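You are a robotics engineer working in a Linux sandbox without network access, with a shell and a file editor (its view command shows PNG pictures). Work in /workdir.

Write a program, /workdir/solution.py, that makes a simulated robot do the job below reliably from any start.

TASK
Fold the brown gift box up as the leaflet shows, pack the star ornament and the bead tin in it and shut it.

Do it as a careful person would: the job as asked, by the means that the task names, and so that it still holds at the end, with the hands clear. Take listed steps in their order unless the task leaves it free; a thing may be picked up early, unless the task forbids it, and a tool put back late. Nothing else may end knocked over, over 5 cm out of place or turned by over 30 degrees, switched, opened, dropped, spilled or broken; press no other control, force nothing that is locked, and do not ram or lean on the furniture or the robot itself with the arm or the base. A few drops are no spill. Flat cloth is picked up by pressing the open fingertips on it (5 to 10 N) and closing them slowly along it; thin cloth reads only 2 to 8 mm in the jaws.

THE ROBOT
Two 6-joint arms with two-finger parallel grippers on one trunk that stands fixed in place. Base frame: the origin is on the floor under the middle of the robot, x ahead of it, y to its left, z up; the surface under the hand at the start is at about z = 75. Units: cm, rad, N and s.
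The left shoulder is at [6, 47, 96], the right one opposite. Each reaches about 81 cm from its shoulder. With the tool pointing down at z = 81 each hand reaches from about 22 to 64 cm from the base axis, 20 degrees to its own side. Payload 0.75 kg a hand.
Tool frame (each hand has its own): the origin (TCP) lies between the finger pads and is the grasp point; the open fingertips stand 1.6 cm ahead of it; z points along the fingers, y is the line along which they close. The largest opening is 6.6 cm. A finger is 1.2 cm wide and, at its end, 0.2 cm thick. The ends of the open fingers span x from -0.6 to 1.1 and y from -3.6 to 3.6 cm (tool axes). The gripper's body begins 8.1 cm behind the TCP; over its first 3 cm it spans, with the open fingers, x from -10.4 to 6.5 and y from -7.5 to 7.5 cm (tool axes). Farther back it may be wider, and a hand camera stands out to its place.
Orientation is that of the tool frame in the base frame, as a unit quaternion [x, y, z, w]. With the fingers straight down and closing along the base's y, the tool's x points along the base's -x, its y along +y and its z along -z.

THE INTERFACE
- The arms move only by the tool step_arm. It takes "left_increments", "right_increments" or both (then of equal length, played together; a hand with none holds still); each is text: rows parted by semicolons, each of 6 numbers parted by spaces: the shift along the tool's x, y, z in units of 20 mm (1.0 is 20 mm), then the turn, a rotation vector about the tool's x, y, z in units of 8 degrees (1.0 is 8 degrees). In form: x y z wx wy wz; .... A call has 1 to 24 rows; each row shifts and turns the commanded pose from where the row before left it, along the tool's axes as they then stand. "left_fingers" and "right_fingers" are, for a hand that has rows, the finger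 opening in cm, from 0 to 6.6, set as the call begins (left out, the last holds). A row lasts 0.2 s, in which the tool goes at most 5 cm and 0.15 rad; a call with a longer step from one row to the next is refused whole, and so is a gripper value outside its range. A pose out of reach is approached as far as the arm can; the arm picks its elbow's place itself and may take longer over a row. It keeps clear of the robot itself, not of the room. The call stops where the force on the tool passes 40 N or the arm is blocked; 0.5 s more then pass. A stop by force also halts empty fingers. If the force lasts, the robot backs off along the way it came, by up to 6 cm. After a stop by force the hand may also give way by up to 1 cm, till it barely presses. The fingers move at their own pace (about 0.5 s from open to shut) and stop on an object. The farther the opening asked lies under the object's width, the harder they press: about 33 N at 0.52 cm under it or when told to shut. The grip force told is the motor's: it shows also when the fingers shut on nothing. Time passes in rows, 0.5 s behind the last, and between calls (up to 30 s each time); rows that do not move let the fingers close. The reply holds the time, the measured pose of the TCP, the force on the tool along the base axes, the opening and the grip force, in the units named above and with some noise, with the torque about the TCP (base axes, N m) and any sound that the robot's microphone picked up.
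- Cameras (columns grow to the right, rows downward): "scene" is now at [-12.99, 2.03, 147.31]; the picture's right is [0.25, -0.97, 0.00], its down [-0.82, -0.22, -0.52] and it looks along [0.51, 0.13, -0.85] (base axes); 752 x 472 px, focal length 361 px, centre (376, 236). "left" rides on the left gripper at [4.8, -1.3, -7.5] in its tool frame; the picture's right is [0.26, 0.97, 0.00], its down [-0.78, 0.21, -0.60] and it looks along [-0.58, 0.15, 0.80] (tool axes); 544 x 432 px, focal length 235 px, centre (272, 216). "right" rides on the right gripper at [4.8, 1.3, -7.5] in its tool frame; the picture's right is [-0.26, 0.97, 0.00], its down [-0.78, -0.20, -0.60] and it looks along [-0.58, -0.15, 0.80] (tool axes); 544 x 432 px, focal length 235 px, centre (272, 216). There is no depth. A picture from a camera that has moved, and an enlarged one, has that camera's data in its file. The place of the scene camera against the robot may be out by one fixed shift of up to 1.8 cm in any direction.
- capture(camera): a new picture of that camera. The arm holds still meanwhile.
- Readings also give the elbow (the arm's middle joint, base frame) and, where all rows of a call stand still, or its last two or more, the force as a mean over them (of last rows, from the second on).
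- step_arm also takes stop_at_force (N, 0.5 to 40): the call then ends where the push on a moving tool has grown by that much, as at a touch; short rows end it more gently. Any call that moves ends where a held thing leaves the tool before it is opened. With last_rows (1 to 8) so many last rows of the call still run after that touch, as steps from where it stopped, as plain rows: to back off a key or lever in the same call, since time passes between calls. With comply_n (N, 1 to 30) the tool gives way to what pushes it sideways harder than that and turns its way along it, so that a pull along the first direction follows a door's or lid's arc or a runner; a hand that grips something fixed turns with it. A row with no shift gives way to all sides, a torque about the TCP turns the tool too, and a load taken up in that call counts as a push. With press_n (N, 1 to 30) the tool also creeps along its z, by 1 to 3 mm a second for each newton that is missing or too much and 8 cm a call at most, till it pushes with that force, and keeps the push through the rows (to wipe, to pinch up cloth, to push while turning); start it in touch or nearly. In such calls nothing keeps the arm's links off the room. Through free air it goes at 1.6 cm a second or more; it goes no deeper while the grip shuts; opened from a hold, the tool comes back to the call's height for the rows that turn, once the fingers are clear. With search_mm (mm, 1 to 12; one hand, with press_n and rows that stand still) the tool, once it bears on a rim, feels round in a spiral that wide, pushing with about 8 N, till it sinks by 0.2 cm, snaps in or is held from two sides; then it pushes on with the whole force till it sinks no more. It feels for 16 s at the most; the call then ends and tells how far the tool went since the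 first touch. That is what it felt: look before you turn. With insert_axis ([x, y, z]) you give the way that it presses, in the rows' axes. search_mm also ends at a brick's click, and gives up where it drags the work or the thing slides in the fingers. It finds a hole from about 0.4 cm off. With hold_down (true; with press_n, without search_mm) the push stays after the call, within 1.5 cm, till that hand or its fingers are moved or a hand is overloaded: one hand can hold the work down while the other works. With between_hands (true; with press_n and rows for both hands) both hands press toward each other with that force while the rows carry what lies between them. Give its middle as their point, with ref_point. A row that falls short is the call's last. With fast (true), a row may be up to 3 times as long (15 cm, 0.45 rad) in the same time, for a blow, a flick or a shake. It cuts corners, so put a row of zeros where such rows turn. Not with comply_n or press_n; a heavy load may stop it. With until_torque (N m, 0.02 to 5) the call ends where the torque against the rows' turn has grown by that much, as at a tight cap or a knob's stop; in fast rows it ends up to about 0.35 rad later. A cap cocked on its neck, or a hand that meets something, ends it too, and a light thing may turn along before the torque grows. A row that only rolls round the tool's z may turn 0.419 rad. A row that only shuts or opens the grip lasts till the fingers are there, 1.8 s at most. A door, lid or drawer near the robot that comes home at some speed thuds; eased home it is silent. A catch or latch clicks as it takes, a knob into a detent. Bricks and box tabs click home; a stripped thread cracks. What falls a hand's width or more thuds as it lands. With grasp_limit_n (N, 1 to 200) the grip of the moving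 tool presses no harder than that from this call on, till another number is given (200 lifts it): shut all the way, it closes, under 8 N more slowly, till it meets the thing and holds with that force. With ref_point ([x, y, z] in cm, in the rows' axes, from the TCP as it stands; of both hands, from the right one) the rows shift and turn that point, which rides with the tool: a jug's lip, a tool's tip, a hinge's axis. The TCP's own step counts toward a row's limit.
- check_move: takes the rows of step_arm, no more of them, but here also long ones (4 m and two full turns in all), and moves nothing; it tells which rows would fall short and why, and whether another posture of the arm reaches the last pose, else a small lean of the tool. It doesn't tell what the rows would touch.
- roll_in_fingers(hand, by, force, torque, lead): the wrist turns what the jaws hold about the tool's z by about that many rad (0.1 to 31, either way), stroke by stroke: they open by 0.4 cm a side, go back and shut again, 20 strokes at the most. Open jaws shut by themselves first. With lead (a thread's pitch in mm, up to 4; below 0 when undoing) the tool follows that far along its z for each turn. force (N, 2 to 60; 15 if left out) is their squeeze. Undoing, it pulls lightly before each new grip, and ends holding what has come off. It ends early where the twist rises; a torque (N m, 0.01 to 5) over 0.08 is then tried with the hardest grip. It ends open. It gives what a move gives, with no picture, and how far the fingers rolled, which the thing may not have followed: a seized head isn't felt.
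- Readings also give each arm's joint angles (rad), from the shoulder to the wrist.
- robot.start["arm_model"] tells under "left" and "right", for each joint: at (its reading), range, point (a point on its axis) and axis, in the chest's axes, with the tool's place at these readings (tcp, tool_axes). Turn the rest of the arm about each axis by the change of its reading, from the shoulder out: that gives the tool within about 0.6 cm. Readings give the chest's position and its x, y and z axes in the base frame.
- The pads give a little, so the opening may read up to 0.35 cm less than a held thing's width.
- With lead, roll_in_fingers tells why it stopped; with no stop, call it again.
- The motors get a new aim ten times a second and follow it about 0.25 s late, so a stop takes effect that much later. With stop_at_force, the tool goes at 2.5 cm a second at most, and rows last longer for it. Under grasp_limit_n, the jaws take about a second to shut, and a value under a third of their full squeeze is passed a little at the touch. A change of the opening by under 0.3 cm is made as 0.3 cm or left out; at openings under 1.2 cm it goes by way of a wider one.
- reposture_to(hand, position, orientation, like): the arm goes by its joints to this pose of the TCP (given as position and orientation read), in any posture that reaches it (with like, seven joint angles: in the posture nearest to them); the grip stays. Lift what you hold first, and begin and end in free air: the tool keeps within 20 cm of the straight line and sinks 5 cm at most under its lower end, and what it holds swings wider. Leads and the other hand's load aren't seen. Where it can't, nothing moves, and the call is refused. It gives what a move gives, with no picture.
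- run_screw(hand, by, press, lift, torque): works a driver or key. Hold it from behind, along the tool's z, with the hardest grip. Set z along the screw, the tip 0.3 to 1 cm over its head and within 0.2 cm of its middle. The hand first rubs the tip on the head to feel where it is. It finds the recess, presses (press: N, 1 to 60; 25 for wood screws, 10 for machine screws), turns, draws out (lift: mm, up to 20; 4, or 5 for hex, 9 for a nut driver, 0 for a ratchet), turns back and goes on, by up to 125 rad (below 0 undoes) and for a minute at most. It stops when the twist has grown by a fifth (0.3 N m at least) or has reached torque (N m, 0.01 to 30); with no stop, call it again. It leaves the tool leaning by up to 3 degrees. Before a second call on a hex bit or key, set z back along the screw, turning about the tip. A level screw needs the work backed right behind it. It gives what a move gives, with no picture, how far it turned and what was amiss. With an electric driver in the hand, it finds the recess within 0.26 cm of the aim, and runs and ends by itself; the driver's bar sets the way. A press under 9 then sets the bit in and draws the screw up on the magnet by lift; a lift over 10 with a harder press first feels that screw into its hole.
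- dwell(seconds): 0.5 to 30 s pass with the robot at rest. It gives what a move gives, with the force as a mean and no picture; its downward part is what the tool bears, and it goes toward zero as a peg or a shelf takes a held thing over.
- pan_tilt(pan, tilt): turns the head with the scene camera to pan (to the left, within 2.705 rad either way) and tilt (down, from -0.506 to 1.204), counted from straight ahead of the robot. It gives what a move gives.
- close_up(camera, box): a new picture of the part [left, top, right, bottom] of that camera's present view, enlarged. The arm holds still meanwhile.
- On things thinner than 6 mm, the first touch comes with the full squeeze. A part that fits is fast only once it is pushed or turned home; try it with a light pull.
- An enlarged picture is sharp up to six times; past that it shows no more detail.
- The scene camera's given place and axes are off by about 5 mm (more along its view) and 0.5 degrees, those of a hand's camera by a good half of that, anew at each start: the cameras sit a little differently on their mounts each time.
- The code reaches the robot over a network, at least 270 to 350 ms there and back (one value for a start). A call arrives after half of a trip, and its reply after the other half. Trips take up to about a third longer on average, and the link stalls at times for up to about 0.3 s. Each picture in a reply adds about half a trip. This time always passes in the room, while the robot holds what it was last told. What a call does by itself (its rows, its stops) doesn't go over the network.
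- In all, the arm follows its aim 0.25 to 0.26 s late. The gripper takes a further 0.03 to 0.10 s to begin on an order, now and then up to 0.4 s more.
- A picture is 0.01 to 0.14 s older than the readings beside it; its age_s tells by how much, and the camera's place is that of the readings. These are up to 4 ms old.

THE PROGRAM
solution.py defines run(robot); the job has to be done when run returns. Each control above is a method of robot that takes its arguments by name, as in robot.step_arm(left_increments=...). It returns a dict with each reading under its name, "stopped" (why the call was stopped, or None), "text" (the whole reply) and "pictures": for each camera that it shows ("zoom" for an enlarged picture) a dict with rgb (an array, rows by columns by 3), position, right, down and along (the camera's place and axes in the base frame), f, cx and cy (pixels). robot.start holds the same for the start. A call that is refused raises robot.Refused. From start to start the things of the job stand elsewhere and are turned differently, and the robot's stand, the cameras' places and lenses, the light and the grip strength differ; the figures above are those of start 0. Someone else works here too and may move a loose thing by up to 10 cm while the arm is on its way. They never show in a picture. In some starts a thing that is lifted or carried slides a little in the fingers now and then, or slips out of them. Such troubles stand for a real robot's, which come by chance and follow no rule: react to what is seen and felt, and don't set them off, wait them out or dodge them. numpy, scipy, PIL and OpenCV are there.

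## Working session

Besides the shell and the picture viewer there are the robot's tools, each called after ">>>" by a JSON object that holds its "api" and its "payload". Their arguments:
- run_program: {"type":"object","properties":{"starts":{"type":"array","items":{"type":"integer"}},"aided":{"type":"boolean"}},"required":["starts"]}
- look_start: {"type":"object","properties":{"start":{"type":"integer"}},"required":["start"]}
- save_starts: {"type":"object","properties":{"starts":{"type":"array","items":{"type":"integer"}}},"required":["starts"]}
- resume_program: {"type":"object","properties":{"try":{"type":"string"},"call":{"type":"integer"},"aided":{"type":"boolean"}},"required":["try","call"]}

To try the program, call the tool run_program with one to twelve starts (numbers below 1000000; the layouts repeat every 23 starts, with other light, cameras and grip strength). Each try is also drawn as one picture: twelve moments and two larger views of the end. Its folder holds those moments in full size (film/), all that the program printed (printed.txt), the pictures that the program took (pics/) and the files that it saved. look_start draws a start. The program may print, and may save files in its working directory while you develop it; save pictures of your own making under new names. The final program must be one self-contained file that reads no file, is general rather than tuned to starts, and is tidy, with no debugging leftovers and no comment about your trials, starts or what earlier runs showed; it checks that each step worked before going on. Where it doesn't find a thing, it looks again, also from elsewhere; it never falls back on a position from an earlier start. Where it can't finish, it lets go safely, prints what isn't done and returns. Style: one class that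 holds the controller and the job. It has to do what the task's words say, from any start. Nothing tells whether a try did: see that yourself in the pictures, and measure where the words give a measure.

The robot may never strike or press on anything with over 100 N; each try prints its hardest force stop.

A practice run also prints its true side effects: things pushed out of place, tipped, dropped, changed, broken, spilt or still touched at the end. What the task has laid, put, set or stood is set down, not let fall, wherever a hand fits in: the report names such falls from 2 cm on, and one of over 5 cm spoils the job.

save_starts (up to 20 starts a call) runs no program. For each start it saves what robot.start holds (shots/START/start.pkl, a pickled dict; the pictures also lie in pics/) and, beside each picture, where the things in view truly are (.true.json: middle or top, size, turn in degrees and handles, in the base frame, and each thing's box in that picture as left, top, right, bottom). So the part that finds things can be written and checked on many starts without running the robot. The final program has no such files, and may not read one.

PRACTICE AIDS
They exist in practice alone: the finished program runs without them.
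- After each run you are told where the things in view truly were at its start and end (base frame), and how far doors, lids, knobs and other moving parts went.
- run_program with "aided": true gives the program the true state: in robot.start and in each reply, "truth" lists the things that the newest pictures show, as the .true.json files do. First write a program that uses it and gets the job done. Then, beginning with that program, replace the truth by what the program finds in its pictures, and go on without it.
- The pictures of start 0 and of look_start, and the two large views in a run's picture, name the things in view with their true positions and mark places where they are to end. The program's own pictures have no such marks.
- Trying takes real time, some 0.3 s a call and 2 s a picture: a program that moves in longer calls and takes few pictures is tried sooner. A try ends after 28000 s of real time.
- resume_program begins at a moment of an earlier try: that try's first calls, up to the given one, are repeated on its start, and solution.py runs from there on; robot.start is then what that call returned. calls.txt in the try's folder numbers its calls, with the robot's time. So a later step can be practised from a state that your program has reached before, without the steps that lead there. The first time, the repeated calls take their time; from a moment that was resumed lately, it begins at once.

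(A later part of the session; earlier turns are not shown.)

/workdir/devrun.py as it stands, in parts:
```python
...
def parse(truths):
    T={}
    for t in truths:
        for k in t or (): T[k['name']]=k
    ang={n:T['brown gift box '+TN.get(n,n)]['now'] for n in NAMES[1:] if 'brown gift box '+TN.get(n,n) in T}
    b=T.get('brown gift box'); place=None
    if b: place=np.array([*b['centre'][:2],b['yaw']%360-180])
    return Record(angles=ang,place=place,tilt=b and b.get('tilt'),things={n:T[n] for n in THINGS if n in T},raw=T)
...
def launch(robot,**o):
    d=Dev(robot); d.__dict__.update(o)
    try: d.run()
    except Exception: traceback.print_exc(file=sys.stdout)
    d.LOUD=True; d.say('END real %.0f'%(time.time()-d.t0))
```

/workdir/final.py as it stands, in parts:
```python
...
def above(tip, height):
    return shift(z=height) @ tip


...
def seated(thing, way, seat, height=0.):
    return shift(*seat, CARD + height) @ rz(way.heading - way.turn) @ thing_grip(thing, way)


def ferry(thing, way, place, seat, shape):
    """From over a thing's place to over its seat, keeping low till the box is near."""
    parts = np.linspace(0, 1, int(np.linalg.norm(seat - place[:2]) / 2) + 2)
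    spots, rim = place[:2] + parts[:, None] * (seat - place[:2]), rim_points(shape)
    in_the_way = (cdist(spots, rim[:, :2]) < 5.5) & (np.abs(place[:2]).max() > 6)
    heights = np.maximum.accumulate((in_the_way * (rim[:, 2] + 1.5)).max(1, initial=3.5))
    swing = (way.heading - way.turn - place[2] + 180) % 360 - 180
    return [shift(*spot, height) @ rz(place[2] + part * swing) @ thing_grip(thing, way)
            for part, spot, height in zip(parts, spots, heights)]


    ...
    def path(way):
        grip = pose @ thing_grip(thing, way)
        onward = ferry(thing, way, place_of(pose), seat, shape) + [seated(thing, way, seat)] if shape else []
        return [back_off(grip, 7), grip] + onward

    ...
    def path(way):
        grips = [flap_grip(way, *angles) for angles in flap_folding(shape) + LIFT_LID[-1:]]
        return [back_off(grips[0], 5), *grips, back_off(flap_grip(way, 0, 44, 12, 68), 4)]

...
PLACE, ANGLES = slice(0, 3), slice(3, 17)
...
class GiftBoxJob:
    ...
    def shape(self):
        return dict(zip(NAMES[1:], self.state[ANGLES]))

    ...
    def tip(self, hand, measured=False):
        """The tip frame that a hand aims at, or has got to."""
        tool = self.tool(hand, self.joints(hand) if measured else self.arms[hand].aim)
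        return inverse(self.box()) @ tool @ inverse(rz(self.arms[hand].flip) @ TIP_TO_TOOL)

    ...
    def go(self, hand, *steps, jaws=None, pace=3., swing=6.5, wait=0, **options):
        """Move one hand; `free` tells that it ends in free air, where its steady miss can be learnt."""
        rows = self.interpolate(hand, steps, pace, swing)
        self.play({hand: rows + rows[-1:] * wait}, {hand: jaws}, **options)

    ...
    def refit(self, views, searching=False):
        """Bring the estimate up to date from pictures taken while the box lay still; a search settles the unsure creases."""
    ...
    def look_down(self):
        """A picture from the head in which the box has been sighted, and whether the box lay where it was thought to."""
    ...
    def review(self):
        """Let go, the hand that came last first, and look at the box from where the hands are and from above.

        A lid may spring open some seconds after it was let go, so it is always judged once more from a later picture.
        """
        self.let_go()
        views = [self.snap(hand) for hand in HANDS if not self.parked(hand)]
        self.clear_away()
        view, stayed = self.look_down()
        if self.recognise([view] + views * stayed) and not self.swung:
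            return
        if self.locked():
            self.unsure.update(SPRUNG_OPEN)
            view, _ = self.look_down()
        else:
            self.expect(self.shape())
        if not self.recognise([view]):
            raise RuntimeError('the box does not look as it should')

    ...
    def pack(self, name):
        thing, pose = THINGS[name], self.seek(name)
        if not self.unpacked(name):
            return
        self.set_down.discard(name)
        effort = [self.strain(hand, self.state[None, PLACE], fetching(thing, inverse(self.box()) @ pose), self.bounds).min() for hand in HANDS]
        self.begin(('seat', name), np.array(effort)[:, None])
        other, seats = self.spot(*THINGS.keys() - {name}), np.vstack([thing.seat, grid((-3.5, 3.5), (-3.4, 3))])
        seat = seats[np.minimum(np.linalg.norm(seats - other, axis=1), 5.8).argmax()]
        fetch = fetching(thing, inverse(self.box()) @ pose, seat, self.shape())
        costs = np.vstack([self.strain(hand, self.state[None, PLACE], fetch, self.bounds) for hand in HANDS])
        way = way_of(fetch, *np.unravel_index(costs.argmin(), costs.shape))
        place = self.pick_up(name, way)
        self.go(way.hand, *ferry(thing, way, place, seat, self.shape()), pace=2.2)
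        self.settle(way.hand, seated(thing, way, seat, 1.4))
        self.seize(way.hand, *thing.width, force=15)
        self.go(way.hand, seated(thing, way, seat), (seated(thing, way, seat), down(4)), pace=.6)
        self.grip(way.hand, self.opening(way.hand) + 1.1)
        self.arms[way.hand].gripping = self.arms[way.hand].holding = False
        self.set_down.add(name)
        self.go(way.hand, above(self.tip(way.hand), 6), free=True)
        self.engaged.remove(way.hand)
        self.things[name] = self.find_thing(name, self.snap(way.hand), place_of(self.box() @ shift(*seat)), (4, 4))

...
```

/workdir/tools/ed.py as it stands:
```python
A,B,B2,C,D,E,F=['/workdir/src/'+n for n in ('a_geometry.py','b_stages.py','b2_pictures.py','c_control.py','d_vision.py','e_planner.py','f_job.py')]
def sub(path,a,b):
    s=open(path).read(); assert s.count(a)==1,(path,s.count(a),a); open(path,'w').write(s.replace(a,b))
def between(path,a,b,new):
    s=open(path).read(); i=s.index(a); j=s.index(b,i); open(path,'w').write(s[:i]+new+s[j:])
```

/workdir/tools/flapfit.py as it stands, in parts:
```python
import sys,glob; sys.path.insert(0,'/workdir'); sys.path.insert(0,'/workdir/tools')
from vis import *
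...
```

View /tmp/a.png

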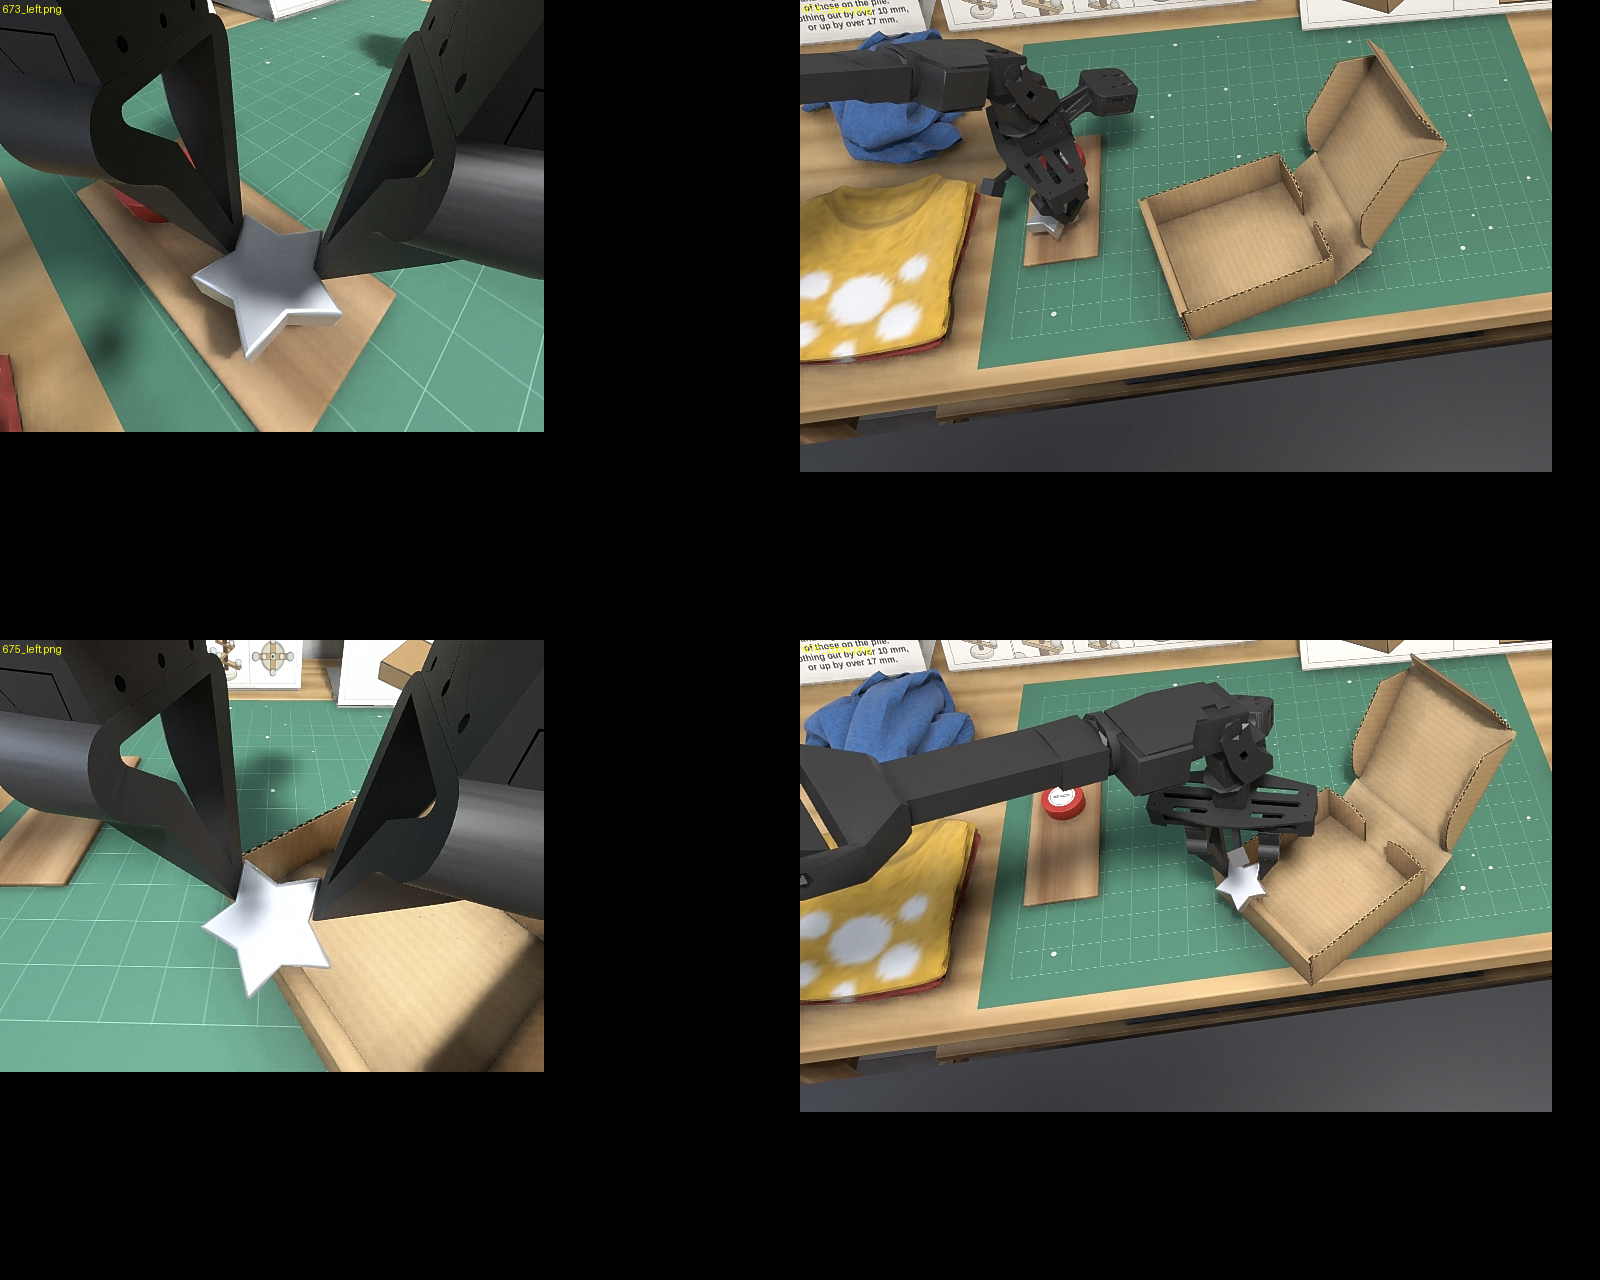

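```bash
cd /workdir; sed -n 1,32p src/d_vision.py; sed -n 60,84p src/d_vision.py; sed -n 196,275p src/d_vision.py; sed -n 466,600p src/f_job.py
```

```text
    # ------------------------------------------------------------------------ the eyes

    def camera_pose(self, view):
        error = self.state[ERRORS[view.camera]]
        askew = twist((0, 0, 0), error[3:6])
        if view.camera == 'scene':
            return shift(*error[:3]) @ view.pose @ askew
        mount = self.arms[view.camera].mount
        return self.tool(view.camera, view.joints) @ inverse(TIP_TO_TOOL) @ askew @ TIP_TO_TOOL @ mount

    def pixels(self, view, points):
        return project(view, inverse(self.camera_pose(view)), points)

    def snap(self, camera, around=None):
        """Take a picture; that of the scene camera is enlarged around the given points, else around the box."""
        if camera == 'scene':
            rims = np.vstack([rim_points(self.shape()), rim_points({**self.shape(), **self.unsure})])
            seen = self.pixels(self.head, apply(self.box(), rims) if around is None else around)
            low, high = seen.min(0) - 14, seen.max(0) + 14
            corners = np.r_[np.maximum(low, 0), np.minimum(high, self.head.size)]
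            picture = self.call('close_up', camera=camera, box=[int(value) for value in corners])['pictures']['zoom']
        else:
            picture = self.call('capture', camera=camera)['pictures'][camera]
        view = develop(camera, picture)
        if camera != 'scene':
            view.joints = self.joints(camera)
            if self.arms[camera].mount is None:
                self.arms[camera].mount = camera_mount(view)
        return view

    def evidence(self, view):
            place, spans = place + offsets[best], (step[0], step[0], min(spans[2], step[1]))
        return place, scores[best]

    def sight_box(self, view, spans):
        """Find the box roughly by its silhouette and pull the estimate toward it; tells how well it matched."""
        shape, camera = self.shape(), self.camera_pose(view)
        eye, bare = (inverse(self.box()) @ camera)[:3, 3], ~carried_by(self.unsure)[PIECES.panel]
        for state in (shape, {**shape, **self.unsure}):
            bare &= np.isinf(first_hit(panel_frames(state), eye, rim_points(shape, -.5), -1))
        points = np.vstack([rim_points(shape, inset)[bare] for inset in (.5, -.5)])
        steps = [step for step in ((1.6, 6), (.6, 2), (.25, .8)) if step[0] < spans[0] / 2]
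        place, score = self.search(view, self.evidence(view), points, np.repeat((1, -1), bare.sum()) / len(points),
                                   self.state[PLACE].copy(), MAT_HEIGHT, spans, steps)
        if view.camera == 'scene':
            self.state[PLACE] = place
            return score
        rays, prior = apply(inverse(camera) @ lying(place, MAT_HEIGHT), points), (self.state.copy(), inverse(self.spread))
        inside = (np.abs(project(view, np.eye(4), rays) / view.size - .5) < .5).all(1)
        for _ in range(3):
            camera, model = self.camera_pose(view), apply(self.box(), points[inside])
            ways = [unit(np.cross(rays[inside] @ camera[:3, :3].T, camera[:3, axis])) for axis in (0, 1)]
            self.update([(self.sensitivity(view, model, across, 0), ((camera[:3, 3] - model) * across).sum(1), np.ones(len(model)))
                         for across in ways], *prior)
        return score

        starts = [expected, {**expected, **self.unsure}][:len(names)]
        self.state[ANGLES] = list(max(map(improve, starts), key=partial(support, names)).values())

    def register(self, views):
        """Fit all panels. In a new posture an arm may err by more than the search for edges reaches, so try other starts too."""
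        state, spread = self.state, self.spread

        def outcome(view=None, aside=None):
            self.state, self.spread, nudge = state.copy(), spread.copy(), np.zeros(len(state))
            if view:
                self.doubt(ERRORS[view.camera], np.multiply(ARM_DOUBT, .7))
                nudge[ERRORS[view.camera]][:3] = self.camera_pose(view)[:3, :2] @ aside
            information = self.fit(views, EVERY_PANEL, (.5, .35, .25, .18, .14, .14), nudge)
            score = sum(self.agreement(each, self.shape(), EVERY_PANEL) for each in views) - 6 * bool(view)
            return Record(score=score, state=self.state, spread=inverse(information))

        best = outcome()
        for view in views:
            for distance, par in ((.9, .7), (1.8, .6)) if view.camera in HANDS else ():
                self.state = best.state
                if self.agreement(view, self.shape(), EVERY_PANEL, par) < 0:
                    others = [outcome(view, aside) for aside in grid(*[(-distance, 0, distance)] * 2)]
                    best = max(best, *others, key=lambda result: result.score)
        self.state, self.spread = best.state, best.spread

    def refit(self, views, searching=False):
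        """Bring the estimate up to date from pictures taken while the box lay still; a search settles the unsure creases."""
        self.doubt(PLACE, (.25, .25, 1) if self.engaged else (1, 1, 3))
        self.doubt(ANGLES, [12. if name in self.unsure and name != 'top' else 1.5 for name in NAMES[1:]])
        for name in ('top', 'inner') if self.locked() else ():
            index = ANGLES.start + NAMES.index(name) - 1
            self.spread[index] = self.spread[:, index] = 0
            self.state[index], self.spread[index, index] = 90, .1
        for view in views:
            self.doubt(ERRORS[view.camera], 0 if view.camera == 'scene' else ARM_DRIFT)
        if searching and self.unsure:
            self.fit(views, ~carried_by(self.unsure), (1.2, .8, .5, .3, .2))
            self.scan(views)
            self.unsure = {}
        self.register(views)

    def recognise(self, views):
        """Settle the unsure creases; tells whether the first picture bears the outcome out."""
        self.refit(views, searching=True)
        return self.agreement(views[0], self.shape(), EVERY_PANEL, .48) > 0

    def shows_lying(self, camera, reach):
        """Whether a new picture shows the box lying within about `reach` of where it lay; the estimate stays as it is."""
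        view, panels, kept = self.snap(camera), ~carried_by(self.unsure), (self.state.copy(), self.spread.copy())
        self.doubt(PLACE, (1, 1, 3))
        self.fit([view], panels, np.geomspace(reach, .14, 6))
        agreement = self.agreement(view, self.shape(), panels)
        self.state, self.spread = kept
        return agreement > 0

    def locate(self):
        """Look for the box all over the mat, turning the head till it is seen."""
        for pan, tilt in ((-.15, .95), (-.45, .9), (.2, .9), (0, .7)):
            self.call('pan_tilt', pan=pan, tilt=tilt)
            self.state[PLACE] = 0
            if self.survey():
                self.state[PLACE] = (*self.mat.mean(0), 0)
                if self.sight_box(self.head, (*np.ptp(self.mat, axis=0) / 2 - 5, 180)) > LEAST_MATCH:
                    return
        raise RuntimeError('the box is not to be seen')

    def look_down(self):
        """A picture from the head in which the box has been sighted, and whether the box lay where it was thought to."""
        stayed = True
        for _ in range(3):
            before, view = self.state[PLACE].copy(), self.snap('scene')
            if self.sight_box(view, (13, 13, 30)) < LEAST_MATCH:
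                self.clear_away()
                self.locate()
            elif np.abs((self.state[PLACE] - before) / (1.5, 1.5, 5)).max() < 1:
                break
            stayed = False
        return view, stayed

    def survey(self):
        return place_of(pose())

    def steady_front(self, way):
        """Press the front wall's tabs fully home once more, then bear on it from where the lid will not come."""
        spot = front_press(way)
        self.press_top(way)
        self.settle(way.hand, above(spot, 1.5), above(spot, .8))
        self.go(way.hand, spot, (spot, down(12.5)), pace=1.2)
        return spot

    def tuck_flap(self, way, pusher):
        """One finger curls the flap in while the other draws the lid down after it.

        The pushing hand backs them and tells how far the box slides. A flap that lands on the wall is curled in further.
        """
        self.reach(way, tucking(way, 'flap', 56, self.angle('flap'), 2.3, gap=3), TUCK_JAWS, searching=True)
        lid, flap, push = self.angle('lid'), self.angle('flap'), (self.tip(pusher.hand), LID_HOLD)
        self.expect(SPRUNG_OPEN)
        if not 45 < lid < 74:
            raise RuntimeError('the lid has not followed')
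        self.settle(way.hand, tucking(way, 'flap', lid, flap, 2.3, gap=1))
        path = [(lid, angle, 2.3) for angle in np.linspace(flap, TUCK_BEND, 3)]
        path += [(angle, TUCK_BEND, (TUCK_JAWS * sin(angle + TUCK_SLOPE) - .19) / sin(TUCK_BEND))
                 for angle in (62, 68, 73, 77, 80) if angle > lid]
        squeeze = 0
        for lead in (.45, .85, 1.25):
            for step in path:
                aim, force = tucking(way, 'flap', *step), tuck_force(*step, flap) + down(2 * (step[0] > lid))
                for _ in range(3 if step[1] == TUCK_BEND else 1):
                    self.go_together({way.hand: [(shift(y=-squeeze) @ aim, force)],
                                      pusher.hand: [(shift(y=squeeze / 3) @ push[0], push[1] - (0, .8 * force[1], 0))]}, pace=.5)
                    ahead, high = (self.tip(way.hand, True) - aim)[1:3, 3]
                    short = lead + ahead - (self.tip(pusher.hand, True) - push[0])[1, 3]
                    squeeze = np.clip(squeeze + .6 * short, 0, lead + .8)
                    if short < .25:
                        break
                if high > 1:
                    break
            if high < .25 + lead / 4:
                break
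            path = path[-4:-3] + path[-4:]
        else:
            raise RuntimeError('the flap has caught on the front wall')
        self.go_together({way.hand: [(tucking(way, 'lid', 80, 0, 12.94, 60), down(2)), (tucking(way, 'lid', 81, 0, 12.94, 75), down(3))],
                          pusher.hand: [push]}, swing=3)
        self.press_lid(way)

    def press_lid(self, way):
        """One finger pushes the lid down till the other meets the front wall, so that it ends level."""
        self.unsure.update(SPRUNG_OPEN)
        self.expect(dict(back=90, lid=89, flap=90))
        level = tucking(way, 'lid', 90, 0, 12.7, 90)
        self.go(way.hand, (tucking(way, 'lid', 82, 0, 12.8, 90), down(2)), (level, down(3)), (level, down(12)), pace=.5, swing=3, wait=6)

    def reopen(self):
        """A lid that has come down with its flap outside stays there, so lift it by the flap till it springs open."""
        way, = self.begin(('reopen',), task=reopening_task(self.shape()))
        self.take(way, lambda: flap_grip(way, 0, *map(self.angle, COVER)), 3, 2.4)
        path = [flap_grip(way, *angles) for angles in reopening(self.shape())]
        self.expect(dict(back=50, lid=40))
        self.go(way.hand, *path, pace=1.2)

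    def shut(self):
        """Push the back wall upright and the lid over till the wings have entered, then tuck the flap in."""
        if self.angle('flap') < 50 or self.swung and self.angle('lid') > 30 and self.angle('back', 'lid') <= 165:
            return self.reopen() if self.angle('back', 'lid') > 135 else self.fold_flap()
        way, presser, tucker = self.begin(('shut',))
        if self.angle('back', 'lid') > 165:
            self.reach(tucker, tucking(tucker, 'lid', 70, 0, 12.8, 90), TUCK_JAWS)
            self.settle(tucker.hand, tucking(tucker, 'lid', self.angle('back', 'lid') - 93, 0, 12.8, 90))
            return self.press_lid(tucker)
        spot = self.steady_front(presser)

        def first():
            return self.angle('back'), self.angle('lid'), 11.5, max(17, self.angle('back', 'lid') - 32), 0

        self.reach(way, back_off(lid_push(way, *first(), gap=1.2), 2.5), SWING_JAWS)
        self.settle(way.hand, lid_push(way, *first(), gap=.8))
        path = [first()] + [step for step in SWING if step[0] + step[1] > self.angle('back', 'lid') + 8]
        self.expect(dict(back=90, lid=55))
        self.swung = True
        steps = [(lid_push(way, *step), step[4] * face(-step[0] - step[1]) + down(step[4] / 4)) for step in path]
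        try:
            for step in steps:
                self.go(way.hand, step, pace=.6)
                if (self.tip(way.hand, True) - step[0])[2, 3] > .8:
                    raise RuntimeError('the lid is stuck')
            self.go(way.hand, (steps[-1][0], LID_HOLD))
            self.lift_off(presser.hand, (spot, shift(0, 3.7, 3) @ spot), spot @ rx(-18))
            del self.unsure['back']
            self.tuck_flap(tucker, way)
        finally:
            self.withdraw(tucker.hand)
            back = [lid_push(way, *step, gap=.6) for step in path[::-1]]
            self.go(way.hand, *[tip for tip in back if tip[1, 3] < self.tip(way.hand)[1, 3]], pace=1.2)

    # ------------------------------------------------------------------------ the job

    def goals(self):
        """The job in the leaflet's order: each goal with what it lacks, the step toward it and the tries it may take."""
        def crease(name, way, least, step, tries=4):
            return f'fold the {name} {way}', lambda: least - self.angle(name), partial(step, name), tries

        def thing(name):
            return f'pack the {name}', partial(self.unpacked, name), partial(self.pack, name), 8

        return [*(crease(f'{side} side', 'up', 77, self.fold_side, 18) for side in SIDES),
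                *(crease(f'{side} back ear', 'in', 82, self.fold_ear) for side in SIDES),
                ('loosen the inner wall', lambda: 24 - self.angle(*ROLLED), self.loosen_inner, 12),
                *(crease(f'{side} front ear', 'in', 82, self.fold_ear) for side in SIDES),
                ('fold the front up and roll it in', lambda: BARRED * (not self.locked()), self.fold_front, 9),
                *(crease(f'{side} back ear', 'clear of the back', 84, self.fold_ear) for side in SIDES),
                ('fold the back up', lambda: 33 - self.angle('back'), self.fold_back, 4),
                *(crease(f'{side} wing', 'in', 88, self.fold_wing) for side in SIDES),
                ('fold the flap in', lambda: max(57 - self.angle('flap'), 45 - self.angle('back', 'lid')), self.fold_flap, 4),
                *map(thing, THINGS),
                ('shut the lid', lambda: max(176 - self.angle('back', 'lid'), 48 - self.angle('flap')), self.shut, 9)]

    def run(self):
        goals = self.goals()
        try:
            self.look_round()
            while goals and self.insist(*goals[0]):
                del goals[0]
        except Exception as trouble:
            print(f'Stopped: {trouble}.')
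        self.let_go()
        self.clear_away()
        print('Not done: ' + '; '.join(goal[0] for goal in goals) if goals else 'The box is folded, packed and shut.')


def run(robot):
    GiftBoxJob(robot).run()
```

```bash
cd /workdir; cat tools/build.py; diff -r src old/src_110 && echo src same
```

```text
import glob
order=['a_geometry','b2_pictures','b_stages','c_control','d_vision','e_planner','f_job']
import os
open('/workdir/final.py','w').write(''.join(open(f'/workdir/src/{n}.py').read() for n in order if os.path.exists(f'/workdir/src/{n}.py')))
src same
```

```bash
cd /workdir; python - <<'EOF'
import sys; sys.path.insert(0,'/workdir/tools')
from ed import *
sub(B,'''    """From over a thing's place to over its seat, keeping low till the box is near."""''','''    """From over a thing's place to over its seat, keeping low till the box is near; a thing may sag in the jaws."""''')
sub(B,"(rim[:, 2] + 1.5)).max(1, initial=3.5))","(rim[:, 2] + 2.5)).max(1, initial=3.5))")
sub(F,'''        self.go(way.hand, *ferry(thing, way, place, seat, self.shape()), pace=2.2)
''','''        self.go(way.hand, *ferry(thing, way, place, seat, self.shape()), pace=2.2)
        _, stayed = self.look_down()
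        if not stayed:
            self.go(way.hand, above(self.tip(way.hand), 2), seated(thing, way, seat, 9.5), pace=2.2)
''')
EOF
python tools/build.py; diff final.py old/final_110.py; grep -l "GOAL pack the star" runs/10[0-9]_*/log.txt | while read f; do echo $f $(grep -m1 "GOAL pack the star" $f) ; done; grep -n "def above" -A3 src/*.py
```

```text
587c587
<     """From over a thing's place to over its seat, keeping low till the box is near; a thing may sag in the jaws."""
---
>     """From over a thing's place to over its seat, keeping low till the box is near."""
591c591
<     heights = np.maximum.accumulate((in_the_way * (rim[:, 2] + 2.5)).max(1, initial=3.5))
---
>     heights = np.maximum.accumulate((in_the_way * (rim[:, 2] + 1.5)).max(1, initial=3.5))
1986,1988d1985
<         _, stayed = self.look_down()
<         if not stayed:
<             self.go(way.hand, above(self.tip(way.hand), 2), seated(thing, way, seat, 9.5), pace=2.2)
runs/106_start248/log.txt [548 1280s] GOAL pack the star ornament lack 20 real 1120
runs/106_start249/log.txt [533 1241s] GOAL pack the star ornament lack 20 real 1103
runs/106_start258/log.txt [547 1245s] GOAL pack the star ornament lack 20 real 1103
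runs/106_start260/log.txt [635 1459s] GOAL pack the star ornament lack 20 real 1197
runs/106_start261/log.txt [520 1175s] GOAL pack the star ornament lack 20 real 1070
runs/106_start262/log.txt [693 1586s] GOAL pack the star ornament lack 20 real 1343
runs/108_start265/log.txt [733 1650s] GOAL pack the star ornament lack 20 real 1212
runs/108_start266/log.txt [796 1736s] GOAL pack the star ornament lack 20 real 1234
runs/108_start269/log.txt [605 1369s] GOAL pack the star ornament lack 20 real 1025
runs/108_start288/log.txt [503 1204s] GOAL pack the star ornament lack 20 real 941
runs/108_start289/log.txt [761 1646s] GOAL pack the star ornament lack 20 real 1151
src/b_stages.py:79:def above(tip, height):
src/b_stages.py-80-    return shift(z=height) @ tip
src/b_stages.py-81-
src/b_stages.py-82-
```

```bash
cd /workdir; python - <<'EOF'
import sys; sys.path.insert(0,'/workdir/tools')
from ed import *
sub(F,'''        _, stayed = self.look_down()
        if not stayed:
''','''        view, stayed = self.look_down()
        self.refit([view])
        if not stayed:
''')
EOF
python tools/build.py; ls runs/108_start288/ck*.pkl | tr '\n' ' '; ls runs/106_start261/ck*.pkl | tr '\n' ' '; tail -3 runs/108_start288/calls.txt; grep -c . runs/108_start288/calls.txt;  grep "route refused\|^\[50[0-9] " runs/108_start288/log.txt | head; grep -n " 120[0-9]\.[0-9] s" runs/108_start288/calls.txt;  grep -n " 117[0-9]\.[0-9] s" runs/106_start261/calls.txt
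cat > solution.py <<'EOF'
import sys; sys.path.insert(0,'/workdir')
import final, devrun
from final import *
def run(robot):
    old=final.ferry
    def low(thing,way,place,seat,shape):
        path=old(thing,way,place,seat,shape); top=max(p[2,3] for p in path)
        return [above(p,-3.0*(p[2,3]>top-.1)) for p in path]
    final.ferry=low
    ld=devrun.Dev.look_down
    def spy(s):
        b=s.state[PLACE].copy(); v,st=ld(s); T=devrun.parse([v.truth]); s.say('look',b,'->',s.state[PLACE],st,'true',T.place); return v,st
    devrun.Dev.look_down=spy
    devrun.launch(robot,REPAIR=False,STOP='shut',resume='/workdir/runs/108_start288/ck503.pkl')
EOF
```

```text
runs/108_start288/ck111.pkl runs/108_start288/ck139.pkl runs/108_start288/ck15.pkl runs/108_start288/ck163.pkl runs/108_start288/ck182.pkl runs/108_start288/ck200.pkl runs/108_start288/ck222.pkl runs/108_start288/ck259.pkl runs/108_start288/ck288.pkl runs/108_start288/ck308.pkl runs/108_start288/ck32.pkl runs/108_start288/ck351.pkl runs/108_start288/ck388.pkl runs/108_start288/ck429.pkl runs/108_start288/ck454.pkl runs/108_start288/ck503.pkl runs/108_start288/ck53.pkl runs/108_start288/ck544.pkl runs/108_start288/ck573.pkl runs/108_start288/ck668.pkl runs/108_start288/ck716.pkl runs/108_start288/ck72.pkl runs/108_start288/ck808.pkl runs/108_start288/ck852.pkl runs/108_start288/ck96.pkl runs/106_start261/ck110.pkl runs/106_start261/ck131.pkl runs/106_start261/ck15.pkl runs/106_start261/ck156.pkl runs/106_start261/ck182.pkl runs/106_start261/ck200.pkl runs/106_start261/ck217.pkl runs/106_start261/ck240.pkl runs/106_start261/ck274.pkl runs/106_start261/ck302.pkl runs/106_start261/ck324.pkl runs/106_start261/ck34.pkl runs/106_start261/ck367.pkl runs/106_start261/ck403.pkl runs/106_start261/ck439.pkl runs/106_start261/ck493.pkl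 runs/106_start261/ck52.pkl runs/106_start261/ck520.pkl runs/106_start261/ck559.pkl runs/106_start261/ck586.pkl runs/106_start261/ck72.pkl runs/106_start261/ck91.pkl 939 1952.7 s step_arm
940 1953.1 s close_up
941 1963.3 s close_up
941
[503 1204s] fit 58 slr 10s true [37.4 -5.9 23. ] perr [0.1 0.1 0.2]  | back=34(-1) lid=24(+1) flap=66(+5) Rf=90(+6)
[503 1204s] GOAL pack the star ornament lack 20 real 941
[505 1204s] thing 1 star ornament scene (array([ 40.2,  30.2, -28. ]), np.float64(75.6), 0.82) ([40.2, 30.5, 76.4], -80.0, 0)
[509 1224s] fit 59 ls 0s true [37.4 -5.9 23. ] perr [0.1 0.1 0.3]  | flap=66(+4) Rf=90(+8)
501:501 1200.0 s step_arm
502:502 1204.3 s step_arm
503:503 1204.7 s close_up
518:518 1173.6 s step_arm
519:519 1175.2 s step_arm
520:520 1175.5 s close_up
```

>>> {"api": "resume_program", "payload": {"try": "108_start288", "call": 503, "aided": true}}

```text
start 288: the program ran to its end; ended at 1265 s after 17 calls; force stops 0; side effects: none; picture: runs/114_start288/film.png
truly, at the start (base frame, cm): brown gift box middle [42.5, 2.8, 75.1], turned 151.0 degrees; star ornament middle [40.2, 30.5, 76.4], turned -80.0 degrees; brown gift box inside top [42.4, 2.7, 75.3], turned 151.0 degrees; bead tin middle [49.5, 30.5, 76.4], turned -90.0 degrees; brown gift box back wall middle [37.3, -6.6, 75.1], turned to -0.0 degrees (shut 90.0, open 0.0); brown gift box right back ear middle [28.4, -1.6, 75.1], turned to 0.0 degrees (shut 90.0, open 0.0); folded yellow t-shirt middle [40.0, 46.5, 78.1], turned -89.0 degrees; brown gift box right side middle [33.5, 7.7, 75.1], turned to -0.0 degrees (shut 90.0, open 0.0); folded red t-shirt middle [41.0, 46.9, 76.0], turned -91.0 degrees; brown gift box lid middle [32.4, -15.5, 75.1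], turned to 0.0 degrees (shut 90.0, open 0.0); brown gift box right lid wing middle [24.2, -11.4, 75.1], turned to 0.0 degrees (shut 90.0, open 0.0); brown gift box left back ear middle [46.3, -11.4, 75.1], turned to 0.0 degrees (shut 90.0, open 0.0); ornament board middle [45.0, 30.5, 75.3], turned -90.0 degrees; brown gift box left side middle [51.4, -2.0, 75.1], turned to -0.0 degrees (shut 90.0, open 0.0); brown gift box front wall middle [47.6, 12.3, 75.1], turned to -0.0 degrees (shut 90.0, open 0.0); brown gift box left lid wing middle [40.3, -20.2, 75.1], turned to 0.0 degrees (shut 90.0, open 0.0)
truly, at the end (base frame, cm): brown gift box middle [41.6, 7.6, 75.1], turned -173.0 degrees; star ornament middle [40.2, 30.5, 76.4], turned -80.0 degrees; brown gift box inside top [41.6, 7.4, 75.3], turned -173.0 degrees; bead tin middle [49.5, 30.5, 76.4], turned -90.0 degrees; folded yellow t-shirt middle [40.0, 46.5, 78.1], turned -89.0 degrees; paint dabber middle [39.0, -34.5, 78.9], turned 90.0 degrees; folded red t-shirt middle [41.0, 46.9, 76.0], turned -91.0 degrees; ornament board middle [45.0, 30.5, 75.3], turned -90.0 degrees; orange beaker middle [49.0, -36.0, 77.3], turned 90.0 degrees; brown gift box lid flap middle [44.0, -11.8, 92.6], turned to 65.6 degrees (shut 90.0, open 0.0); brown gift box wall top middle [40.6, 15.4, 80.3], turned to 88.2 degrees (shut 90.0, open 0.0); brown gift box right lid wing middle [36.3, -8.3, 85.8], turned to 90.6 degrees (shut 90.0, open 0.0); brown gift box front wall middle [40.5, 15.7, 77.7], turned to 89.4 degrees (shut 90.0, open 0.0); brown gift box inner wall middle [40.6, 15.0, 77.8], turned to 90.9 degrees (shut 90.0, open 0.0); brown gift box lid middle [43.7, -8.8, 84.4], turned to 23.5 degrees (shut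 90.0, open 0.0)
truly, parts that move: brown gift box back wall turns from 90 (shut) to 0 (open) degrees: -0 at the start, -1.4 to 89.8 on the way, 33.7 at the end; brown gift box right back ear turns from 90 (shut) to 0 (open) degrees: 0 at the start, -4.9 to 146.9 on the way, 86.4 at the end; brown gift box right side turns from 90 (shut) to 0 (open) degrees: -0 at the start, -0 to 138 on the way, 90.5 at the end; brown gift box lid turns from 90 (shut) to 0 (open) degrees: 0 at the start, -0.8 to 51 on the way, 23.5 at the end; brown gift box right lid wing turns from 90 (shut) to 0 (open) degrees: 0 at the start, 0 to 153.8 on the way, 90.6 at the end; brown gift box left back ear turns from 90 (shut) to 0 (open) degrees: 0 at the start, -2.7 to 147.9 on the way, 86.9 at the end; brown gift box left side turns from 90 (shut) to 0 (open) degrees: -0 at the start, -0 to 136.5 on the way, 90.9 at the end; brown gift box front wall turns from 90 (shut) to 0 (open) degrees: -0 at the start, -2.9 to 90.7 on the way, 89.4 at the end
Stopped: The truth value of an array with more than one element is ambiguous. Use a.any() or a.all().
Not done: pack the star ornament; pack the bead tin; shut the lid
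[520 1264s] END real 81
```

```bash
cd /workdir; d=$(ls -td runs/* | head -1); echo $d; cut -c1-220 $d/log.txt
```

```text
runs/114_start288
[503 1204s] GOAL pack the star ornament lack 20 real 57
[505 1204s] thing 1 star ornament scene (array([ 40.2,  30.2, -28. ]), np.float64(75.6), 0.81) ([40.2, 30.5, 76.4], -80.0, 0)
[509 1244s] look [37.5 -5.8 23.2] -> [37.5 -6.1 24. ] True true [37.4 -5.9 23. ]
[509 1244s] fit 59 ls 0s true [37.4 -5.9 23. ] perr [0.1 0.1 0.3]  | Rf=90(+8) Lf=90(+4)
[511 1248s]   move l op 2.52/0 r0.5 tip [-0.08  8.01  6.05] miss [-0.1  0.2 -0.3] F [ 1 -2 -2]
[512 1249s]   move l op 2.52/0 r0.2 tip [-0.06  7.89  6.15] miss [-0.1  0.1 -0.1] F [-1 -4 -2]
[513 1250s]   move l op 2.52/0 r-0.3 tip [-0.01  7.61  6.56] miss [-0.  -0.2  0.3] F [ 0  2 -2]
[514 1252s]   move l op 2.52/0 r-0.2 tip [-0.03  7.78  2.  ] miss [-0. -0. -0.] F [ 0 -1  1]
[515 1253s]   move l op 0.84/33 r0.2 tip [-0.02  7.88  1.79] miss [-0.   0.1 -0.2] F [0 3 2]
[516 1257s]   move l op 0.84/33 r0.0 tip [11.25 18.1   2.05] miss [ 0.1 -0.1  0. ] F [-2  3  1]
[516 1257s] haul left [37.5 -5.8 23.3] -> [41.5  7.5  7.5]
[520 1264s] look [41.5  7.5  7.5] -> [41.5  7.8  6.7] True true [41.6  7.6  7. ]
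[520 1264s] fit 60 sl 0s true [41.6  7.6  7. ] perr [-0.1  0.1  0.3]  | Rf=90(+7) Lf=90(+4)
[520 1264s] BEGIN seat star ornament [41.5  7.7  7.3] cost 0.1 ['left 0 0 150 180']
[520 1264s] END real 81
```

```bash
cd /workdir; cat > solution.py <<'EOF'
import sys; sys.path.insert(0,'/workdir')
import final, devrun
from final import *
def run(robot):
    old=final.ferry
    def low(thing,way,place,seat,shape):
        path=old(thing,way,place,seat,shape)
        if path[0].ndim>2: return path
        top=max(p[2,3] for p in path)
        return [above(p,-3.0*(p[2,3]>top-.1)) for p in path]
    final.ferry=low
    ld=devrun.Dev.look_down
    def spy(s):
        b=s.state[PLACE].copy(); v,st=ld(s); T=devrun.parse([v.truth]); s.say('look',b,'->',s.state[PLACE],st,'true',T.place); return v,st
    devrun.Dev.look_down=spy
    devrun.launch(robot,REPAIR=False,STOP='shut',resume='/workdir/runs/108_start288/ck503.pkl')
EOF
```

```text
(no output)
```

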